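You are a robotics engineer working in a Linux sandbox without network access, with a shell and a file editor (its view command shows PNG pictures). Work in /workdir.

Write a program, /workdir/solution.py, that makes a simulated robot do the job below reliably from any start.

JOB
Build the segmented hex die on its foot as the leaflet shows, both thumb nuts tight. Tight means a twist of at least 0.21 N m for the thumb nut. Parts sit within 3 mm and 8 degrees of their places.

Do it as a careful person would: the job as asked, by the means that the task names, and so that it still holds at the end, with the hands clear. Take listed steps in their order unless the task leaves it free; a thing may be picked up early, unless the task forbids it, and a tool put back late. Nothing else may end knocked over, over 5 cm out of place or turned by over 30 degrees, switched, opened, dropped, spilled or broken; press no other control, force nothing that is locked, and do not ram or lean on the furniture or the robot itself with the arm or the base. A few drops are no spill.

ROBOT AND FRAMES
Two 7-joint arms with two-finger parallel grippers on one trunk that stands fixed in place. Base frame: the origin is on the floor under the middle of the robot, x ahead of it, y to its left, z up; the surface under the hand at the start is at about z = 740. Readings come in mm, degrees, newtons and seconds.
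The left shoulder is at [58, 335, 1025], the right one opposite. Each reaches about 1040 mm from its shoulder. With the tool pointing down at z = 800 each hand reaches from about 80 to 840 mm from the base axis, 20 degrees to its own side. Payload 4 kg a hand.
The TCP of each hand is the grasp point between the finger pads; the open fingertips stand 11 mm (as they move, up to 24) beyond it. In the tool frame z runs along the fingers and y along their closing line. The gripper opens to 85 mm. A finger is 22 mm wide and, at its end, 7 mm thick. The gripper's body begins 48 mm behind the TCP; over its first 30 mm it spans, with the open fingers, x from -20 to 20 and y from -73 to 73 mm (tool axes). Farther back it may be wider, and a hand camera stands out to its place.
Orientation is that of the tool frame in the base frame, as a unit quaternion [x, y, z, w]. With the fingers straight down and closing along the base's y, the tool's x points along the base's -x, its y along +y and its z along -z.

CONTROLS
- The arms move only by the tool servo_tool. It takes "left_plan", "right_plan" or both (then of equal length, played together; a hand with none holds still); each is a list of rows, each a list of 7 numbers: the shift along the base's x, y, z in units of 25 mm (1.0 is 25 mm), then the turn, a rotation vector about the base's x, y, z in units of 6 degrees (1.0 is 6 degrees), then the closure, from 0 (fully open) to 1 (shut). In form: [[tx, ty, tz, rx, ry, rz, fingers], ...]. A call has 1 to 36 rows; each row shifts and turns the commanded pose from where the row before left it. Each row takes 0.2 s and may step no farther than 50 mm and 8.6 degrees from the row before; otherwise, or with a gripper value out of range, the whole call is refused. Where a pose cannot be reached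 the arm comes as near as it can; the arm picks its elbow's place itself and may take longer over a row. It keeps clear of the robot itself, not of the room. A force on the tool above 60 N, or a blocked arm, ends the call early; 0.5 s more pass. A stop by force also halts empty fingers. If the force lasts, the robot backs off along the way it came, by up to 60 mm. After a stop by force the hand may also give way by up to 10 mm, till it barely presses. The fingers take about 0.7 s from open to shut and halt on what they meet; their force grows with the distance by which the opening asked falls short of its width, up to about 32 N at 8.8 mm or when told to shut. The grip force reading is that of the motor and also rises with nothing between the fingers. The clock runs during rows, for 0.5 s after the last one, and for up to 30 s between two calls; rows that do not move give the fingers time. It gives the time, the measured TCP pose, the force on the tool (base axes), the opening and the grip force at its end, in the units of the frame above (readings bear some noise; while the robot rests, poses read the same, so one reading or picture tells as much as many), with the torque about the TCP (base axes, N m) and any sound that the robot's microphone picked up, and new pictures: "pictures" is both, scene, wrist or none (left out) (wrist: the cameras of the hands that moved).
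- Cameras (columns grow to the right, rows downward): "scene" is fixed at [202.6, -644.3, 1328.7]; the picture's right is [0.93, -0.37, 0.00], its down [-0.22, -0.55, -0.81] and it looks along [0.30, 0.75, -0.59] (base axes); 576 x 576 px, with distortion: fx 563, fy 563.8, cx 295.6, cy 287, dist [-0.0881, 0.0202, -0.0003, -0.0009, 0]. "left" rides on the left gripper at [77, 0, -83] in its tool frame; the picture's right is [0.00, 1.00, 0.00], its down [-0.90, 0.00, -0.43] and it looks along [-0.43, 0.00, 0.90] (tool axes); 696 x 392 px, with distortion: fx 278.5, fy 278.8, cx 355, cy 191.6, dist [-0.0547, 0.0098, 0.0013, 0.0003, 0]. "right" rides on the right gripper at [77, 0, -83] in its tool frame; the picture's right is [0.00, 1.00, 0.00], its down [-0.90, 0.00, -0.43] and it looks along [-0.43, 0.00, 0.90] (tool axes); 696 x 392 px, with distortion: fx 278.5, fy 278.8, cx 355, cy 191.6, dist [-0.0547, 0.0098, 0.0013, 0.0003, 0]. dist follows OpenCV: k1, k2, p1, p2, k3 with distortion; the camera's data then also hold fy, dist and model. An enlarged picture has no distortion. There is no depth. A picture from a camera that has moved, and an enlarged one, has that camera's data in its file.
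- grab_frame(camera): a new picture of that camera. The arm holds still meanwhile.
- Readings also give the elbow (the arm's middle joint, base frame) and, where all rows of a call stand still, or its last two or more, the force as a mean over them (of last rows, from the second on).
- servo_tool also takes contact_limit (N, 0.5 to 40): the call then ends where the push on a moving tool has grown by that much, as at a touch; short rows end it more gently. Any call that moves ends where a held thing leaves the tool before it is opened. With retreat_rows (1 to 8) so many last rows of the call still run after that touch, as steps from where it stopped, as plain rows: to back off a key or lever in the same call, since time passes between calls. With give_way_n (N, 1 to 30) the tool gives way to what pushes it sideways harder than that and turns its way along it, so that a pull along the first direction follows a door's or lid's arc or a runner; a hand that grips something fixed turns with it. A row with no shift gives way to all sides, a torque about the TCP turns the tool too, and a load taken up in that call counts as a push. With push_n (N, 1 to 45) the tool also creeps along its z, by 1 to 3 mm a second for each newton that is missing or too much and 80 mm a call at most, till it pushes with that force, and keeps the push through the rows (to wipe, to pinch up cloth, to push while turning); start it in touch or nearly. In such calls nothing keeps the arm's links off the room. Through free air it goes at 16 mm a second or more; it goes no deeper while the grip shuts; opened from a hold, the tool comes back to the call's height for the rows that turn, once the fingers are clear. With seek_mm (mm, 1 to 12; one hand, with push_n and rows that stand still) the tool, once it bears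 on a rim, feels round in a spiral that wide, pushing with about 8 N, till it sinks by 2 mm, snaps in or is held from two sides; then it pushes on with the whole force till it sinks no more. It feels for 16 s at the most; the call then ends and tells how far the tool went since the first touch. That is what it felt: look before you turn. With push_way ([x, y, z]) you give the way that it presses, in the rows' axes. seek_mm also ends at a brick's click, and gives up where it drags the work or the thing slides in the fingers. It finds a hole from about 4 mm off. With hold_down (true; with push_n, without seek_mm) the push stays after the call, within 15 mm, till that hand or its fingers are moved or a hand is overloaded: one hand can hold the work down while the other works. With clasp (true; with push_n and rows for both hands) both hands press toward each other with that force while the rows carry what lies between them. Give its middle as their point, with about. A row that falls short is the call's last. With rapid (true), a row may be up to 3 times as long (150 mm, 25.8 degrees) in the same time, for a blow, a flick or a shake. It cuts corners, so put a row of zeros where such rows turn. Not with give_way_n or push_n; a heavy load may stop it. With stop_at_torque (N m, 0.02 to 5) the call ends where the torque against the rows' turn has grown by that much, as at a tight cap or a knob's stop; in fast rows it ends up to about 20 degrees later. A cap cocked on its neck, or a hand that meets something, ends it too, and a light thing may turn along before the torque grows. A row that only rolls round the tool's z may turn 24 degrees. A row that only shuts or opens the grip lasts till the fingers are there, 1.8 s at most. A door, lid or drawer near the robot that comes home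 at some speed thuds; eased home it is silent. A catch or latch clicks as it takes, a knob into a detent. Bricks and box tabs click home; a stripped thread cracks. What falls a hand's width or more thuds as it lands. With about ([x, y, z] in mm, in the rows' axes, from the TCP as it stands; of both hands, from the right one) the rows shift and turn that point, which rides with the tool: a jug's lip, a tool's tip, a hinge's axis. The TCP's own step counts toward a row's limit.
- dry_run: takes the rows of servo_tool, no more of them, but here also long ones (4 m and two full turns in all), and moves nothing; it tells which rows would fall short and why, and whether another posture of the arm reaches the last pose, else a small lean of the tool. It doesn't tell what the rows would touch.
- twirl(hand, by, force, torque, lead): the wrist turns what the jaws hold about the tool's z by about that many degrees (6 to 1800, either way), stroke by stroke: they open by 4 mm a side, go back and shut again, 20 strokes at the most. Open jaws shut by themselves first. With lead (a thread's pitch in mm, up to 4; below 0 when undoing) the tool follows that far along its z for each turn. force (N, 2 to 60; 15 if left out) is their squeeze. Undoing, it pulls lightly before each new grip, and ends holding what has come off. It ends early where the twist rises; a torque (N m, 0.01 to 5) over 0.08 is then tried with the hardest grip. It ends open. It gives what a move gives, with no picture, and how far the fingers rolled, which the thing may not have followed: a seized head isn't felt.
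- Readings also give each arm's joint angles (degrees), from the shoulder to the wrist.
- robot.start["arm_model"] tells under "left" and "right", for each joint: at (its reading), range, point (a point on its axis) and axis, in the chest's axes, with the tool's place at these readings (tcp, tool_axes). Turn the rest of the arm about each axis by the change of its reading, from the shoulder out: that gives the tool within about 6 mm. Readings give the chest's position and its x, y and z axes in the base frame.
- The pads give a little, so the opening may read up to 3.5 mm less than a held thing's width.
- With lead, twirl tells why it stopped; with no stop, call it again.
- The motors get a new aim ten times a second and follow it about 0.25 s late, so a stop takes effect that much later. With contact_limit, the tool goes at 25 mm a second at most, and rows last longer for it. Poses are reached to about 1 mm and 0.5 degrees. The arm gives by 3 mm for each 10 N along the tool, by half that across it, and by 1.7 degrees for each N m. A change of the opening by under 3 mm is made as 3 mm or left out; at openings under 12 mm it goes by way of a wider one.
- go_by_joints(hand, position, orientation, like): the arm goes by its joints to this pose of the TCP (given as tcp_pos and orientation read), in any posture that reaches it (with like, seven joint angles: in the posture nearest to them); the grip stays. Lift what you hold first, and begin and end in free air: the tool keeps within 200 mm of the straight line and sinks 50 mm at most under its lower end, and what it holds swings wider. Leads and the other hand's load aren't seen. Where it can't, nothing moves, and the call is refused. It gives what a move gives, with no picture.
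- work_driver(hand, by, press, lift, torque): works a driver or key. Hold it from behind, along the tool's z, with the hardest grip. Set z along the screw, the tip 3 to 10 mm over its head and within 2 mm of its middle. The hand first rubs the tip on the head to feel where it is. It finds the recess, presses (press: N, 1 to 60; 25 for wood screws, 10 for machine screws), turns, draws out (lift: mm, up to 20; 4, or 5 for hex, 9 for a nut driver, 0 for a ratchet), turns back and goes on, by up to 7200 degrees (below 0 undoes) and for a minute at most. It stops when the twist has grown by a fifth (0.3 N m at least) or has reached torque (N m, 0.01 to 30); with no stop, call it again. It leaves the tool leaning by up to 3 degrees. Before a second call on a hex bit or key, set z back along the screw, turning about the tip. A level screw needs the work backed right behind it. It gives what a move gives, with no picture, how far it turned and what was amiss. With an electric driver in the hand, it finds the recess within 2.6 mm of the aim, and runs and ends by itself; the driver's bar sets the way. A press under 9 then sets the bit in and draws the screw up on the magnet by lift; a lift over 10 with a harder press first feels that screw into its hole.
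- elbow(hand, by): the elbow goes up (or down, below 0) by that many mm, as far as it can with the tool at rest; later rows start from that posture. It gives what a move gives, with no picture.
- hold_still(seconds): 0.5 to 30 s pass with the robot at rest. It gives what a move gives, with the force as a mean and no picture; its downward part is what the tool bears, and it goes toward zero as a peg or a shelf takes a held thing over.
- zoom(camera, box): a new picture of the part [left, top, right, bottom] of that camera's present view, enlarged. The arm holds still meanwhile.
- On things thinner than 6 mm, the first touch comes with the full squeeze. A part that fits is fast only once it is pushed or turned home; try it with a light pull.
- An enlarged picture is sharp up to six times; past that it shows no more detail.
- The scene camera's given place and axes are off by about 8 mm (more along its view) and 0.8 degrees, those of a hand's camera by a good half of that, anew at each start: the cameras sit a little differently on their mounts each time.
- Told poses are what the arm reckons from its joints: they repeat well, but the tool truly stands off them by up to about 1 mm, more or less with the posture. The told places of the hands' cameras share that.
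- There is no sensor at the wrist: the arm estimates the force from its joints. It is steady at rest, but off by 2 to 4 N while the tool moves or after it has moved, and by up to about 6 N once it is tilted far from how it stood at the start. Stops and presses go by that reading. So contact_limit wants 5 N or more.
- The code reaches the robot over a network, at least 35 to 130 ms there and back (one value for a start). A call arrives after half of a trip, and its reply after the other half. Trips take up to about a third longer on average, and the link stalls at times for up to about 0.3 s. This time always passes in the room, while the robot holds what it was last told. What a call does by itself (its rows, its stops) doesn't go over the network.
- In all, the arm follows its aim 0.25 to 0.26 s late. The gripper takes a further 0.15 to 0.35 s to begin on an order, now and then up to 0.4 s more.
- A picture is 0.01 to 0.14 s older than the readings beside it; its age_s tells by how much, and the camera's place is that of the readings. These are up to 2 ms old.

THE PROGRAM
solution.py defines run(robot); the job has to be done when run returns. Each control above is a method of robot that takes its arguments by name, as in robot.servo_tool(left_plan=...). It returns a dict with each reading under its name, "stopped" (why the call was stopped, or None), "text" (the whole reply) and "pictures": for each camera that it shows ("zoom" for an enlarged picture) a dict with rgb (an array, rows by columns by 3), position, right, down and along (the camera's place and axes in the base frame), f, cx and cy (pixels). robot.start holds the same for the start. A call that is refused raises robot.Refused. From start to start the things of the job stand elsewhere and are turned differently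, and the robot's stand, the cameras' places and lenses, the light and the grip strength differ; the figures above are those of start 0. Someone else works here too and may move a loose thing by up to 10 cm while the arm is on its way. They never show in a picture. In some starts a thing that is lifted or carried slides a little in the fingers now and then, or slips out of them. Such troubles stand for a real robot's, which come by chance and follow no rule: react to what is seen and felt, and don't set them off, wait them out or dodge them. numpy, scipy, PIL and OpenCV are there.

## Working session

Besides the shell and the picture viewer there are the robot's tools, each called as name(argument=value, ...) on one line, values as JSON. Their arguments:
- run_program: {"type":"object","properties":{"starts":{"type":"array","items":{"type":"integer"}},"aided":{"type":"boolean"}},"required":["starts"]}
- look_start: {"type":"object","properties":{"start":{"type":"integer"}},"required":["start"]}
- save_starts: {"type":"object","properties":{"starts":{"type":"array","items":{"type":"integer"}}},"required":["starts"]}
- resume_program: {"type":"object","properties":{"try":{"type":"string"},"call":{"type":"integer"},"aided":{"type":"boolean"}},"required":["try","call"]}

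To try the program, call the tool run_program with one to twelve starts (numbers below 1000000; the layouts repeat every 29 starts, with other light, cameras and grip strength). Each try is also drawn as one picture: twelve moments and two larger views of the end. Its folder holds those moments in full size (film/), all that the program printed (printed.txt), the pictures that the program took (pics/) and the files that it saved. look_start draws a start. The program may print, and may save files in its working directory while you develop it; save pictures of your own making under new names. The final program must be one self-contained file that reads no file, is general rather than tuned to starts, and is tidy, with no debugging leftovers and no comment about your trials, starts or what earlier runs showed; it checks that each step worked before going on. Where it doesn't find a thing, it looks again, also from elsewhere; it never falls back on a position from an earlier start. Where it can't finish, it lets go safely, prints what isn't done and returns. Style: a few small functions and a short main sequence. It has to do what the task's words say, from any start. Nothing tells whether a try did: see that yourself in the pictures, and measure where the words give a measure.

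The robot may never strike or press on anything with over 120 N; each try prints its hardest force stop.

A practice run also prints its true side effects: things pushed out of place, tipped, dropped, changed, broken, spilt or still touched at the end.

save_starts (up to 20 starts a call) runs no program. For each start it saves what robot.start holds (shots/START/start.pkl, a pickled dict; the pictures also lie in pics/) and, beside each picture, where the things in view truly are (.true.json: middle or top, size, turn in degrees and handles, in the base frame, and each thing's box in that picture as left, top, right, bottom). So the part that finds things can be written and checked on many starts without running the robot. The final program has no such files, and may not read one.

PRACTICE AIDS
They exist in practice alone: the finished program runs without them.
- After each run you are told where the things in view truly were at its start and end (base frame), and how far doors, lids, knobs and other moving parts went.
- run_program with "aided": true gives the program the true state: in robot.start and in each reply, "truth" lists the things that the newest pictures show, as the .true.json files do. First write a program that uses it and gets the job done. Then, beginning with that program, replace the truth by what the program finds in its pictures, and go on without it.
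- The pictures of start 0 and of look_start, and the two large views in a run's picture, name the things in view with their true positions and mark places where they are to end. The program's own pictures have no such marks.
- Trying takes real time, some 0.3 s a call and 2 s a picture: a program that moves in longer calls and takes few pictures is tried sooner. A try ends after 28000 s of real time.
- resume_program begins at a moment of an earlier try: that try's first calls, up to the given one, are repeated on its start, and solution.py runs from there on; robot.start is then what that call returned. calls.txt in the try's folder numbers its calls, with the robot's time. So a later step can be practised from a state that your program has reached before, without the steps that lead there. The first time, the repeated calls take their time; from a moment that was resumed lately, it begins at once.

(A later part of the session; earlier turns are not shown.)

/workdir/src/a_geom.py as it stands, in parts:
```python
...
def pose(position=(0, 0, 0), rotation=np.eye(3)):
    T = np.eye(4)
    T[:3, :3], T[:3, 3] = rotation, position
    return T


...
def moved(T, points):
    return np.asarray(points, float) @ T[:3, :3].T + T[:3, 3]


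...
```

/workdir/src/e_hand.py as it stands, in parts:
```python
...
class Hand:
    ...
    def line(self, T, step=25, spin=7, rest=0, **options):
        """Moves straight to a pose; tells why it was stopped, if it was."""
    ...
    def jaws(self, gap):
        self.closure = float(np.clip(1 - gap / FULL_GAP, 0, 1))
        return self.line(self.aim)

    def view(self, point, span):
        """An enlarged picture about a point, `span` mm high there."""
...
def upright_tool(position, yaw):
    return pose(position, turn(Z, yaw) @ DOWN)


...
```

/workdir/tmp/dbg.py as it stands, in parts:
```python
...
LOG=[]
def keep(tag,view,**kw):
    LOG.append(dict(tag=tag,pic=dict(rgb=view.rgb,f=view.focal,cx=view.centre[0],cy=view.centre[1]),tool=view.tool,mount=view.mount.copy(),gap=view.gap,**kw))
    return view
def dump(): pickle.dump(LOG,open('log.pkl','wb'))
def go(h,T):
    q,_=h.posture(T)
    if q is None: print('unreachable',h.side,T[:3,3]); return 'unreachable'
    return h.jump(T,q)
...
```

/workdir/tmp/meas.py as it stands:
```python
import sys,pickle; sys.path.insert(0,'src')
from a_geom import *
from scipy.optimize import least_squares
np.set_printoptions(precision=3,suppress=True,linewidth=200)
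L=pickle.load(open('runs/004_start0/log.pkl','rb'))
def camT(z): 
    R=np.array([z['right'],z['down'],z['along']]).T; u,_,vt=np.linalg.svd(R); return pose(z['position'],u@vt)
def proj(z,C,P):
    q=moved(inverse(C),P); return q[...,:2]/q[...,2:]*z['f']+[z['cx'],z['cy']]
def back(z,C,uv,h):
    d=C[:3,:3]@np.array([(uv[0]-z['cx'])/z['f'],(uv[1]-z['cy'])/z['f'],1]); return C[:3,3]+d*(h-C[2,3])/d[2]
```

View /workdir/start0/pics/000_scene.png

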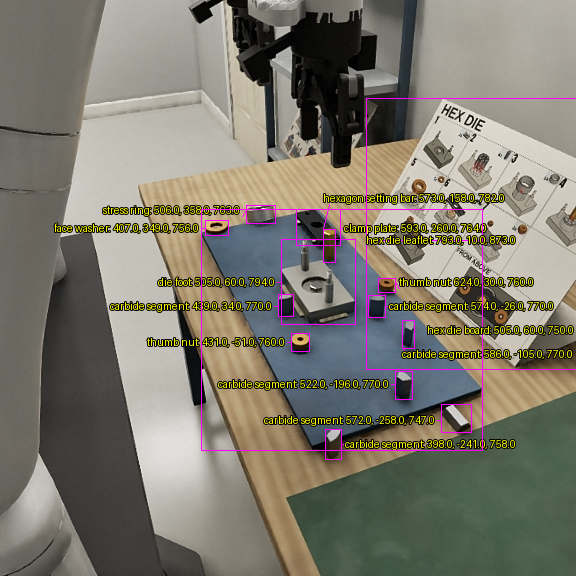

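```bash
cd /workdir && ls shots/0 shots/0/pics && cat shots/0/pics/*scene.true.json | head -c 5000; echo; cat tmp/meas2.py; tail -60 solution.py
```

```text
shots/0:
pics
start.pkl

shots/0/pics:
000_left.json
000_left.png
000_left.true.json
000_right.json
000_right.png
000_right.true.json
000_scene.json
000_scene.png
000_scene.true.json
{"time_s": 0.0, "things": [{"name": "carbide segment", "centre": [522.0, -196.0, 770.0], "size": [14.0, 24.0, 36.0], "yaw": 18.0, "tilt": 0, "foot_top_z": [752.0, 788.0], "box": [395, 371, 412, 399]}, {"name": "carbide segment", "centre": [586.0, -105.0, 770.0], "size": [14.0, 24.0, 36.0], "yaw": -34.0, "tilt": 0, "foot_top_z": [752.0, 788.0], "box": [402, 320, 414, 348]}, {"name": "carbide segment", "centre": [574.0, -26.0, 770.0], "size": [14.0, 24.0, 36.0], "yaw": -117.0, "tilt": 0, "foot_top_z": [752.0, 788.0], "box": [368, 295, 385, 317]}, {"name": "carbide segment", "centre": [439.0, 34.0, 770.0], "size": [14.0, 24.0, 36.0], "yaw": -95.0, "tilt": 0, "foot_top_z": [752.0, 788.0], "box": [278, 294, 293, 316]}, {"name": "carbide segment", "centre": [398.0, -241.0, 758.0], "size": [14.0, 24.0, 36.0], "yaw": -60.0, "tilt": 0, "foot_top_z": [740.0, 776.0], "box": [325, 429, 341, 459]}, {"name": "carbide segment", "centre": [572.0, -258.0, 747.0], "size": [14.0, 24.0, 36.0], "yaw": 2.0, "tilt": 90, "foot_top_z": [739.0, 754.0], "box": [441, 404, 471, 432]}, {"name": "stress ring", "centre": [506.0, 358.0, 763.0], "size": [59.0, 59.0, 26.0], "yaw": 152.0, "tilt": 21, "foot_top_z": [736.0, 789.0], "box": [246, 205, 275, 223]}, {"name": "hexagon setting bar", "centre": [573.0, 158.0, 782.0], "size": [20.0, 23.0, 60.0], "yaw": -147.0, "tilt": 0, "foot_top_z": [752.0, 812.0], "box": [323, 229, 335, 262]}, {"name": "face washer", "centre": [407.0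, 349.0, 756.0], "size": [47.0, 47.0, 9.0], "yaw": 4.0, "tilt": 0, "foot_top_z": [752.0, 761.0], "box": [205, 220, 228, 235]}, {"name": "clamp plate", "centre": [593.0, 260.0, 764.0], "size": [126.0, 44.0, 9.0], "yaw": -90.0, "tilt": 0, "foot_top_z": [760.0, 769.0], "box": [296, 209, 340, 245]}, {"name": "thumb nut", "centre": [431.0, -51.0, 760.0], "size": [28.0, 28.0, 16.0], "yaw": 53.0, "tilt": 0, "foot_top_z": [752.0, 768.0], "box": [291, 333, 309, 351]}, {"name": "thumb nut", "centre": [624.0, 30.0, 760.0], "size": [28.0, 28.0, 16.0], "yaw": 46.0, "tilt": 0, "foot_top_z": [752.0, 768.0], "box": [378, 278, 395, 292]}, {"name": "die foot", "centre": [505.0, 60.0, 794.0], "size": [132.0, 80.0, 84.0], "yaw": -90.0, "tilt": 0, "foot_top_z": [752.0, 836.0], "box": [281, 239, 355, 324]}, {"name": "hex die board", "centre": [505.0, 60.0, 750.0], "size": [580.0, 260.0, 20.0], "yaw": -90.0, "tilt": 0, "foot_top_z": [740.0, 760.0], "box": [201, 209, 482, 450]}, {"name": "hex die leaflet", "centre": [793.0, 10.0, 873.0], "size": [420.0, 193.0, 265.0], "yaw": -86.0, "tilt": 0, "foot_top_z": [740.0, 1005.0], "box": [366, 98, 596, 369]}]}
exec(open('tmp/meas.py').read()); exec(open('tmp/models0.py').read())
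M=twist(np.load('tmp/m0.npy'))
def prep(z):
    if 'L' not in z: z['L']=cv2.GaussianBlur(np.log(z['rgb'].astype(np.float32)+15),(0,0),0.7)
def search(z,C,S,T,reach,idx=None):
    prep(z); E=inverse(C)@T
    if idx is None: idx=S.visible(inverse(E)[:3,3])
    P=S.points[idx]; uv=proj(z,C,moved(T,P)); t=unit(proj(z,C,moved(T,P+0.1*S.tangents[idx]))-uv); n=np.c_[-t[:,1],t[:,0]]
    ok=(uv[:,0]>3)&(uv[:,0]<692)&(uv[:,1]>3)&(uv[:,1]<386); idx,uv,n,t=idx[ok],uv[ok],n[ok],t[ok]
    st=np.arange(-reach-1,reach+1.01,0.5)
    g=0
    for o in (-1.5,0,1.5):
        m=(uv[:,None]+n[:,None]*st[None,:,None]+o*t[:,None]).astype(np.float32)
        g=g+cv2.remap(z['L'],m[...,0],m[...,1],cv2.INTER_LINEAR,borderMode=cv2.BORDER_REPLICATE)/3
    g=np.linalg.norm(g[:,2:]-g[:,:-2],axis=2); st=st[1:-1]
    pk=(g[:,1:-1]>=g[:,2:])&(g[:,1:-1]>g[:,:-2]); sc=np.where(pk,np.minimum(g[:,1:-1],0.25)*np.exp(-0.5*(st[1:-1]/(reach*0.6))**2),0)
    k=sc.argmax(1)+1; r=np.arange(len(k)); a,b,c=g[r,k-1],g[r,k],g[r,k+1]
    off=st[k]+0.25*(a-c)/np.minimum(a-2*b+c,-1e-6); w=np.clip((b-0.03)/0.1,0,1)*(sc.max(1)>0)
    return idx,uv+n*np.clip(off,-reach,reach)[:,None],n,w
def resid(z,C,P,f): return ((proj(z,C,P)-f[1])*f[2]).sum(1)*f[3]
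def fitview(z,C,S,T,reaches=(12,8,5,3,2,2),dof=None):
    for reach in reaches:
        f=search(z,C,S,T,reach)
        s=least_squares(lambda x:np.r_[resid(z,C,moved(T@twist(x),S.points[f[0]]),f),x[:3]*0.3,x[3:]*20],np.zeros(6),loss='cauchy',f_scale=reach/4,x_scale=[1,1,1,.02,.02,.02])
        T=T@twist(s.x)
    return T
def draw(z,C,S,T,sc=1):
    im=cv2.resize(z['rgb'],None,fx=sc,fy=sc,interpolation=cv2.INTER_CUBIC); idx=S.visible(inverse(inverse(C)@T)[:3,3])
    for u,v in proj(z,C,moved(T,S.points[idx])): cv2.circle(im,(int(round((u+.5)*sc*4-2)),int(round((v+.5)*sc*4-2))),3,(255,0,0),-1,cv2.LINE_AA,2)
    return im
def mont(ims,name,cols=2):
    h,w=max(i.shape[0] for i in ims),max(i.shape[1] for i in ims); rows=(len(ims)+cols-1)//cols; o=np.zeros((rows*h,cols*w,3),np.uint8)
    for k,i in enumerate(ims): o[k//cols*h:k//cols*h+i.shape[0],k%cols*w:k%cols*w+i.shape[1]]=i
    cv2.imwrite(name,o[...,::-1])
def rings(views,S,reach=3):
    F=[search(z,C,S,T,reach) for z,C,T in views]
    for ring in sorted(set(S.rings)):
        lo=S.lofts[(ring+50)//100]; k=(ring+50)%100-50
        def r(x):
            out=[]
            for (z,C,T),f in zip(views,F):
                m=S.rings[f[0]]==ring; i=f[0][m]; nn=S.first[i]+S.second[i]; nn[:,2]=0
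                if k>0:
                    nn=np.cross(S.tangents[i],Z)
                out+=list(resid(z,C,moved(T,S.points[i]+unit(nn)*x[0]+Z*x[1]),[a[m] for a in f]))
            return np.r_[out,x*0.5]
        s=least_squares(r,[0,0],loss='cauchy',f_scale=0.5); n=sum((f[3][S.rings[f[0]]==ring]).sum() for f in F)
        if n>5: print('ring',ring,lo.profile[abs(k)],'->',lo.profile[abs(k)]+s.x,'n %.0f rms %.2f'%(n,np.sqrt((s.fun**2).sum()/n)))
def multi(ix,S,T,M,name,reaches=(30,20,12,8,5,3,3),own=(3,3),rr=4):
    for reach in reaches:
        F=[search(L[i],camT(L[i])@M,S,T,reach) for i in ix]
        s=least_squares(lambda x:np.concatenate([resid(L[i],camT(L[i])@M,moved(T@twist(x),S.points[f[0]]),f) for i,f in zip(ix,F)]+[x[:3]*0.3,x[3:]*20]),np.zeros(6),loss='cauchy',f_scale=reach/4,x_scale=[1,1,1,.02,.02,.02])
        T=T@twist(s.x)
    print(name,T[:3,3],T[:3,2],T[:3,0]); V=[]
    for i in ix:
        z=L[i];C=camT(z)@M; Ti=fitview(z,C,S,T,own) ; print('   ',Ti[:3,3],Ti[:3,2]); V.append((z,C,Ti)); ims.append(draw(z,C,S,Ti))
    rings(V,S,rr); return V
ims=[]
                                                    orientation=quaternion.tolist(), like=joints.tolist()))
        self.aim = self.pose if stopped else T
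        return stopped

    def jaws(self, gap):
        self.closure = float(np.clip(1 - gap / FULL_GAP, 0, 1))
        return self.line(self.aim)

    def view(self, point, span):
        """An enlarged picture about a point, `span` mm high there."""
        lens = self.robot.start["pictures"][self.side]
        seen = moved(inverse(self.pose @ self.mount), point)
        size = np.array(lens["rgb"].shape[1::-1])
        half = size / 2 * np.clip(lens["f"] * span / seen[2] / size[1], 1 / 6, 1)
        middle = np.clip(seen[:2] / seen[2] * lens["f"] + [lens["cx"], lens["cy"]], half, size - half)
        box = np.round(np.r_[middle - half, middle + half]).astype(int).tolist()
        picture = self.robot.zoom(camera=self.side, box=box)["pictures"]["zoom"]
        axes = np.array([picture["right"], picture["down"], picture["along"]]).T
        tool = pose(self.pose[:3, 3], Rotation.from_matrix(axes @ CAMERA_AXES.T).as_matrix())
        return View(picture, tool, self.mount, self.gap)


def upright_tool(position, yaw):
    return pose(position, turn(Z, yaw) @ DOWN)


def looking(point, yaw, height, ahead, aside):
    """The upright tool's pose whose camera is `height` over a point, which lies ahead of it and aside."""
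    rotation = turn(Z, yaw) @ DOWN
    return pose(point - rotation @ (NOMINAL_MOUNT[:3, 3] + [-ahead, aside, height]), rotation)

import pickle, time
LOG=[]
def keep(tag,view,**kw):
    LOG.append(dict(tag=tag,pic=dict(rgb=view.rgb,f=view.focal,cx=view.centre[0],cy=view.centre[1]),tool=view.tool,mount=view.mount.copy(),gap=view.gap,**kw))
    return view
def dump(): pickle.dump(LOG,open('log.pkl','wb'))
def go(h,T):
    q,_=h.posture(T)
    if q is None: print('unreachable',h.side,T[:3,3]); return 'unreachable'
    return h.jump(T,q)
np.set_printoptions(precision=2,suppress=True,linewidth=200)
def run(robot):
    t0=time.time()
    H={s:Hand(robot,s) for s in('left','right')}; R,L=H['right'],H['left']
    go(L,upright_tool([300,480,1050],60))
    truth=robot.start['truth']; foot=np.array([t for t in truth if t['name']=='die foot'][0]['centre'])
    segs=[t for t in truth if t['name']=='carbide segment' and t['tilt']==0 and t['centre'][2]==770 and t['centre'][1]<foot[1]-100]
    for t,depth in zip(segs,(5.5,8,16)):
        c=np.array(t['centre']); yaw=(t['yaw']-90+200)%180-200
        G=upright_tool(c+[0,0,18+24.1-depth],yaw); R.jaws(24)
        go(R,shifted(G,[0,0,90])); R.line(G); R.jaws(0); keep('g',R.view(c,50)); print('depth',depth,'gap',R.gap,R.reply['right_finger_force'],R.reply['clock'])
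        s=R.line(shifted(G,[0,0,75])); keep('l',R.view(moved(R.pose,[0,0,35]),50))
        for k in range(4):
            if s: break
            T=upright_tool(G[:3,3]+[-60*(k%2==0),-150*(k%2==0),75],yaw-40*(k%2==0))
            s=R.line(T) if k<2 else go(R,T); print(k,s,R.gap,R.reply['clock']); keep('c',R.view(moved(R.pose,[0,0,35]),50))
        if not s: R.line(G,contact_limit=6)
        R.jaws(24); R.line(shifted(R.aim,[0,0,80]))
    dump(); print('real',time.time()-t0)
```

View /workdir/tmp/m0.png

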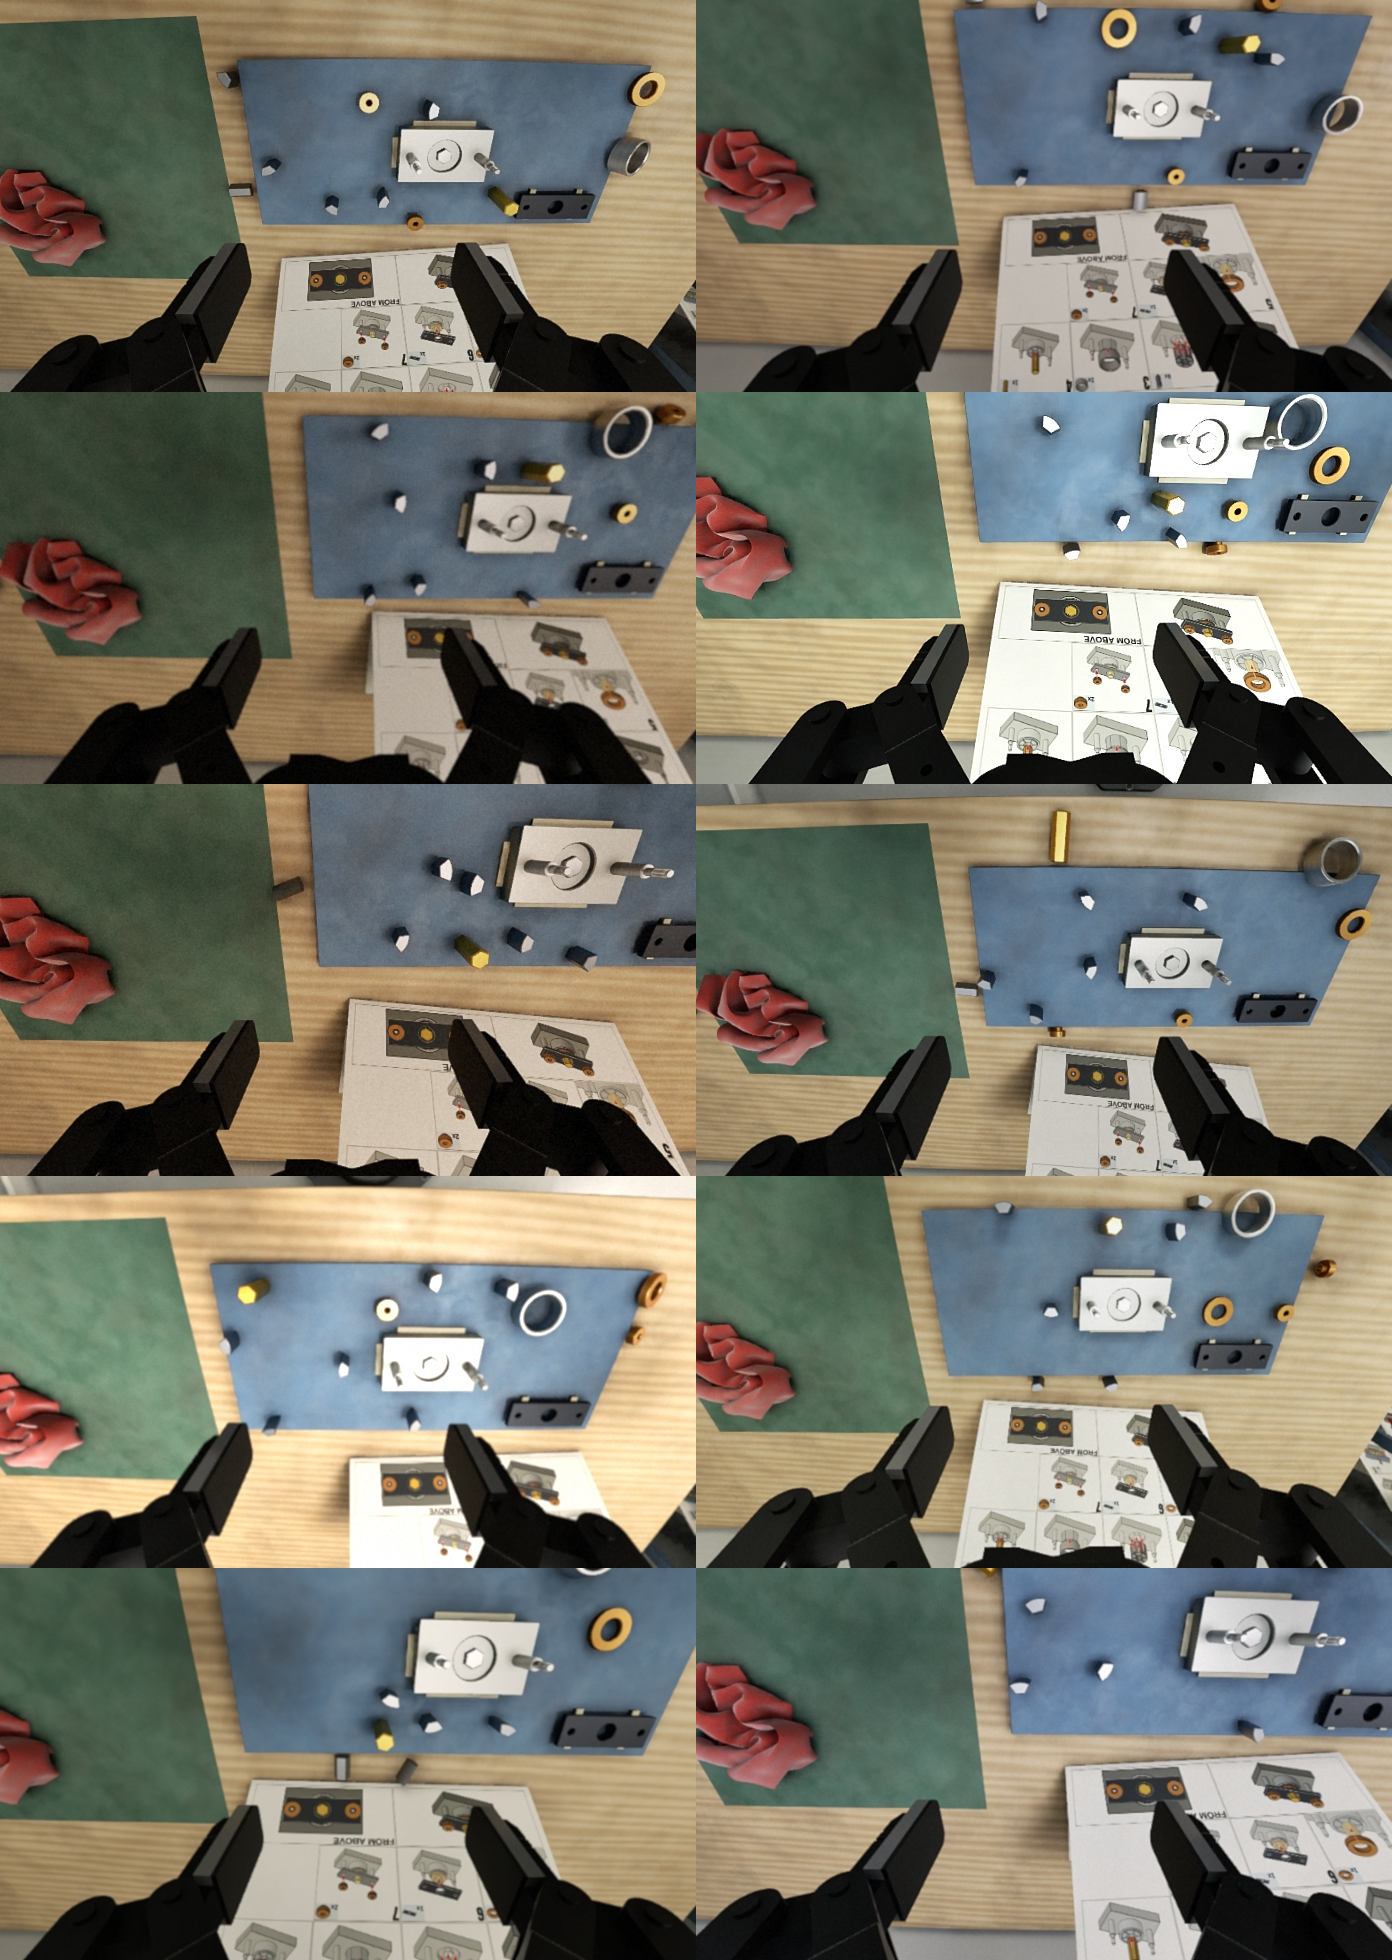

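```bash
cd /workdir && cat runs/006_start10/printed.txt; head -50 runs/006_start10/calls.txt; python3 -c "
import json,glob
for s in range(20):
    th={}
    for c in ('scene','left','right'):
        for t in json.load(open(f'shots/{s}/pics/000_{c}.true.json'))['things']:
            th[(t['name'],tuple(t['centre']))]=t
    f=[t for t in th.values() if t['name']=='die foot'][0]
    print(s,'foot',f['centre'][:2],'n',len(th),'|',[(t['name'].split()[-1],int(t['centre'][0]-f['centre'][0]),int(t['centre'][1]-f['centre'][1]),t['centre'][2],t['tilt']) for t in th.values() if t['tilt']!=0])
"
```

```text
depth 5.5 gap 13.7 34.8 17.8
0 None 13.7 21.2
1 None 13.7 23.2
unreachable right [ 271.  -388.   881.6]
2 unreachable 13.7 23.2
depth 8 gap 13.7 35.0 33.7
0 None 13.7 37.0
1 None 13.7 39.1
2 None 13.7 41.0
3 None 13.7 42.9
depth 16 gap 13.7 34.7 56.7
0 None 13.7 60.0
1 None 13.7 62.0
2 None 13.7 64.0
3 stopped (right hand): the held thing left the tool; the commanded pose is now the measured one 0.0 65.7
real 106.14256834983826
1 7.1 s go_by_joints
2 8.7 s servo_tool
3 15.1 s go_by_joints
4 16.7 s servo_tool
5 17.8 s servo_tool
6 17.9 s zoom
7 19.1 s servo_tool
8 19.2 s zoom
9 21.2 s servo_tool
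10 21.2 s zoom
11 23.2 s servo_tool
12 23.3 s zoom
13 23.4 s zoom
14 24.6 s servo_tool
15 26.0 s servo_tool
16 26.8 s servo_tool
17 31.0 s go_by_joints
18 32.4 s servo_tool
19 33.7 s servo_tool
20 33.8 s zoom
21 35.0 s servo_tool
22 35.1 s zoom
23 37.0 s servo_tool
24 37.1 s zoom
25 39.1 s servo_tool
26 39.2 s zoom
27 41.0 s go_by_joints
28 41.1 s zoom
29 42.9 s go_by_joints
30 43.0 s zoom
31 46.6 s servo_tool
32 47.8 s servo_tool
33 49.1 s servo_tool
34 49.9 s servo_tool
35 54.1 s go_by_joints
36 55.5 s servo_tool
37 56.7 s servo_tool
38 56.7 s zoom
39 57.9 s servo_tool
40 58.0 s zoom
41 60.0 s servo_tool
42 60.0 s zoom
43 62.0 s servo_tool
44 62.1 s zoom
45 64.0 s go_by_joints
46 64.1 s zoom
47 65.7 s go_by_joints
48 65.8 s zoom
49 67.0 s servo_tool
50 68.4 s servo_tool
0 foot [505.0, 60.0] n 15 | [('segment', 67, -318, 747.0, 90), ('ring', 1, 298, 763.0, 21)]
1 foot [405.0, -40.0] n 15 | [('segment', -155, -262, 747.0, 90), ('segment', 161, -1, 747.0, 90), ('nut', -140, 136, 750.0, 24)]
2 foot [505.0, 10.0] n 15 | [('nut', -141, 184, 752.0, 51)]
3 foot [405.0, -40.0] n 15 | [('nut', 139, 57, 752.0, 58)]
4 foot [455.0, 60.0] n 15 | [('segment', 29, -322, 748.0, 90), ('nut', -146, 209, 754.0, 90)]
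5 foot [555.0, -90.0] n 14 | [('segment', 61, -316, 747.0, 90), ('ring', -144, 200, 761.0, 18), ('bar', -166, -167, 750.0, 90), ('nut', 139, -166, 752.0, 58)]
6 foot [455.0, 60.0] n 15 | [('washer', -104, 297, 754.0, 25), ('nut', -40, 300, 750.0, 23)]
7 foot [455.0, -40.0] n 15 | [('nut', -56, 315, 754.0, 90)]
8 foot [455.0, -90.0] n 15 | [('segment', 161, -58, 748.0, 90), ('segment', 154, -154, 747.0, 90), ('nut', -99, 306, 754.0, 90), ('nut', -164, 169, 748.0, 180)]
9 foot [405.0, -40.0] n 15 | [('segment', -161, -279, 747.0, 90), ('bar', -87, -320, 750.0, 90), ('nut', -140, 285, 752.0, 56)]
10 foot [455.0, -90.0] n 15 | [('segment', -160, -61, 747.0, 90)]
11 foot [555.0, 60.0] n 14 | []
12 foot [455.0, -40.0] n 15 | [('segment', -154, -157, 747.0, 90), ('segment', -160, 34, 748.0, 90), ('bar', 28, -328, 750.0, 90), ('nut', -144, 239, 751.0, 45)]
13 foot [455.0, -40.0] n 15 | []
14 foot [405.0, 60.0] n 15 | [('segment', -168, 72, 748.0, 90), ('washer', -141, 235, 752.0, 21), ('nut', -4, 300, 750.0, 25)]
15 foot [405.0, -140.0] n 15 | [('segment', 15, -313, 747.0, 90), ('segment', -159, -99, 747.0, 90), ('bar', 162, -152, 750.0, 90)]
16 foot [405.0, -40.0] n 15 | [('segment', -151, -34, 747.0, 90)]
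17 foot [505.0, -140.0] n 14 | [('segment', -151, -187, 747.0, 90), ('washer', -133, 48, 755.0, 30), ('nut', -145, 115, 751.0, 45)]
18 foot [505.0, 60.0] n 15 | [('segment', -160, -234, 748.0, 90)]
19 foot [505.0, 10.0] n 15 | [('segment', -163, -294, 747.0, 90)]
```

```bash
cd /workdir
cat > tmp/collect.py <<'EOF'
def run(robot):
    t0=time.time()
    H={s:Hand(robot,s) for s in('left','right')}; R,L=H['right'],H['left']
    truth={}
    z0=robot.zoom
    def note(r):
        for t in r.get('truth') or []:
            truth[(t['name'],tuple(np.round(np.array(t['centre'])/6)))]=t
        return r
    note(robot.start)
    foot=np.array([t for t in truth.values() if t['name']=='die foot'][0]['centre'])+[0,0,-18]
    for h in (L,R):
        keep('over',h.view(moved(h.pose,[0,0,300]),2000),side=h.side)
    for h,o in ((R,L),(L,R)):
        s=h.sign
        go(o,upright_tool([300,-s*480,1050],-s*60))
        for dz,yaw in ((230,20),(230,200),(110,260),(110,140),(110,20)):
            go(h,upright_tool(foot+[0,0,dz],s*yaw)); keep('cal',h.view(foot+[0,0,15],165),side=h.side,joints=h.joints)
        h.jaws(0); h.line(upright_tool(foot+[0,0,24+10],s*20)); r=h.line(upright_tool(foot+[0,0,24-8],s*20),step=2,contact_limit=6)
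        print(h.side,'touch',h.pose[2,3],h.force,h.gap,h.reply['text'][:300] if s>0 else '')
        LOG.append(dict(tag='touch',side=h.side,z=h.pose[2,3],force=h.force,gap=h.gap))
        h.line(upright_tool(foot+[0,0,130],s*20)); h.jaws(85)
        for k,(dx,dy,yaw) in enumerate(((-53,50,0),(-53,310,0),(53,200,180))):
            if go(h,upright_tool(foot+[dx,s*dy,365],s*yaw)): continue
            for tx in(-100,100):
                keep('sur',h.view(foot+[tx,s*175,-15],250),side=h.side,vantage=k)
            note(robot.grab_frame(camera=h.side)) if k==1 else None
        parts=[t for t in truth.values() if t['name'] not in('die foot','hex die board','hex die leaflet') and (t['centre'][1]-foot[1])*s>=0]
        yaws=[40,160]
        for t in sorted(parts,key=lambda t:t['centre'][1]):
            c=np.array(t['centre'])
            for yaw in yaws:
                if go(h,upright_tool([c[0],c[1],910],s*yaw)): continue
                keep('close',h.view(c,130),side=h.side,thing=t)
            yaws.reverse()
    LOG.append(dict(tag='truth',things=list(truth.values())))
    dump(); print('real',time.time()-t0,R.reply['clock'])
EOF
cat src/a_geom.py src/b_parts.py src/c_see.py src/e_hand.py tmp/dbg.py tmp/collect.py > solution.py; python3 -c "import solution"
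```

```text
(no output)
```

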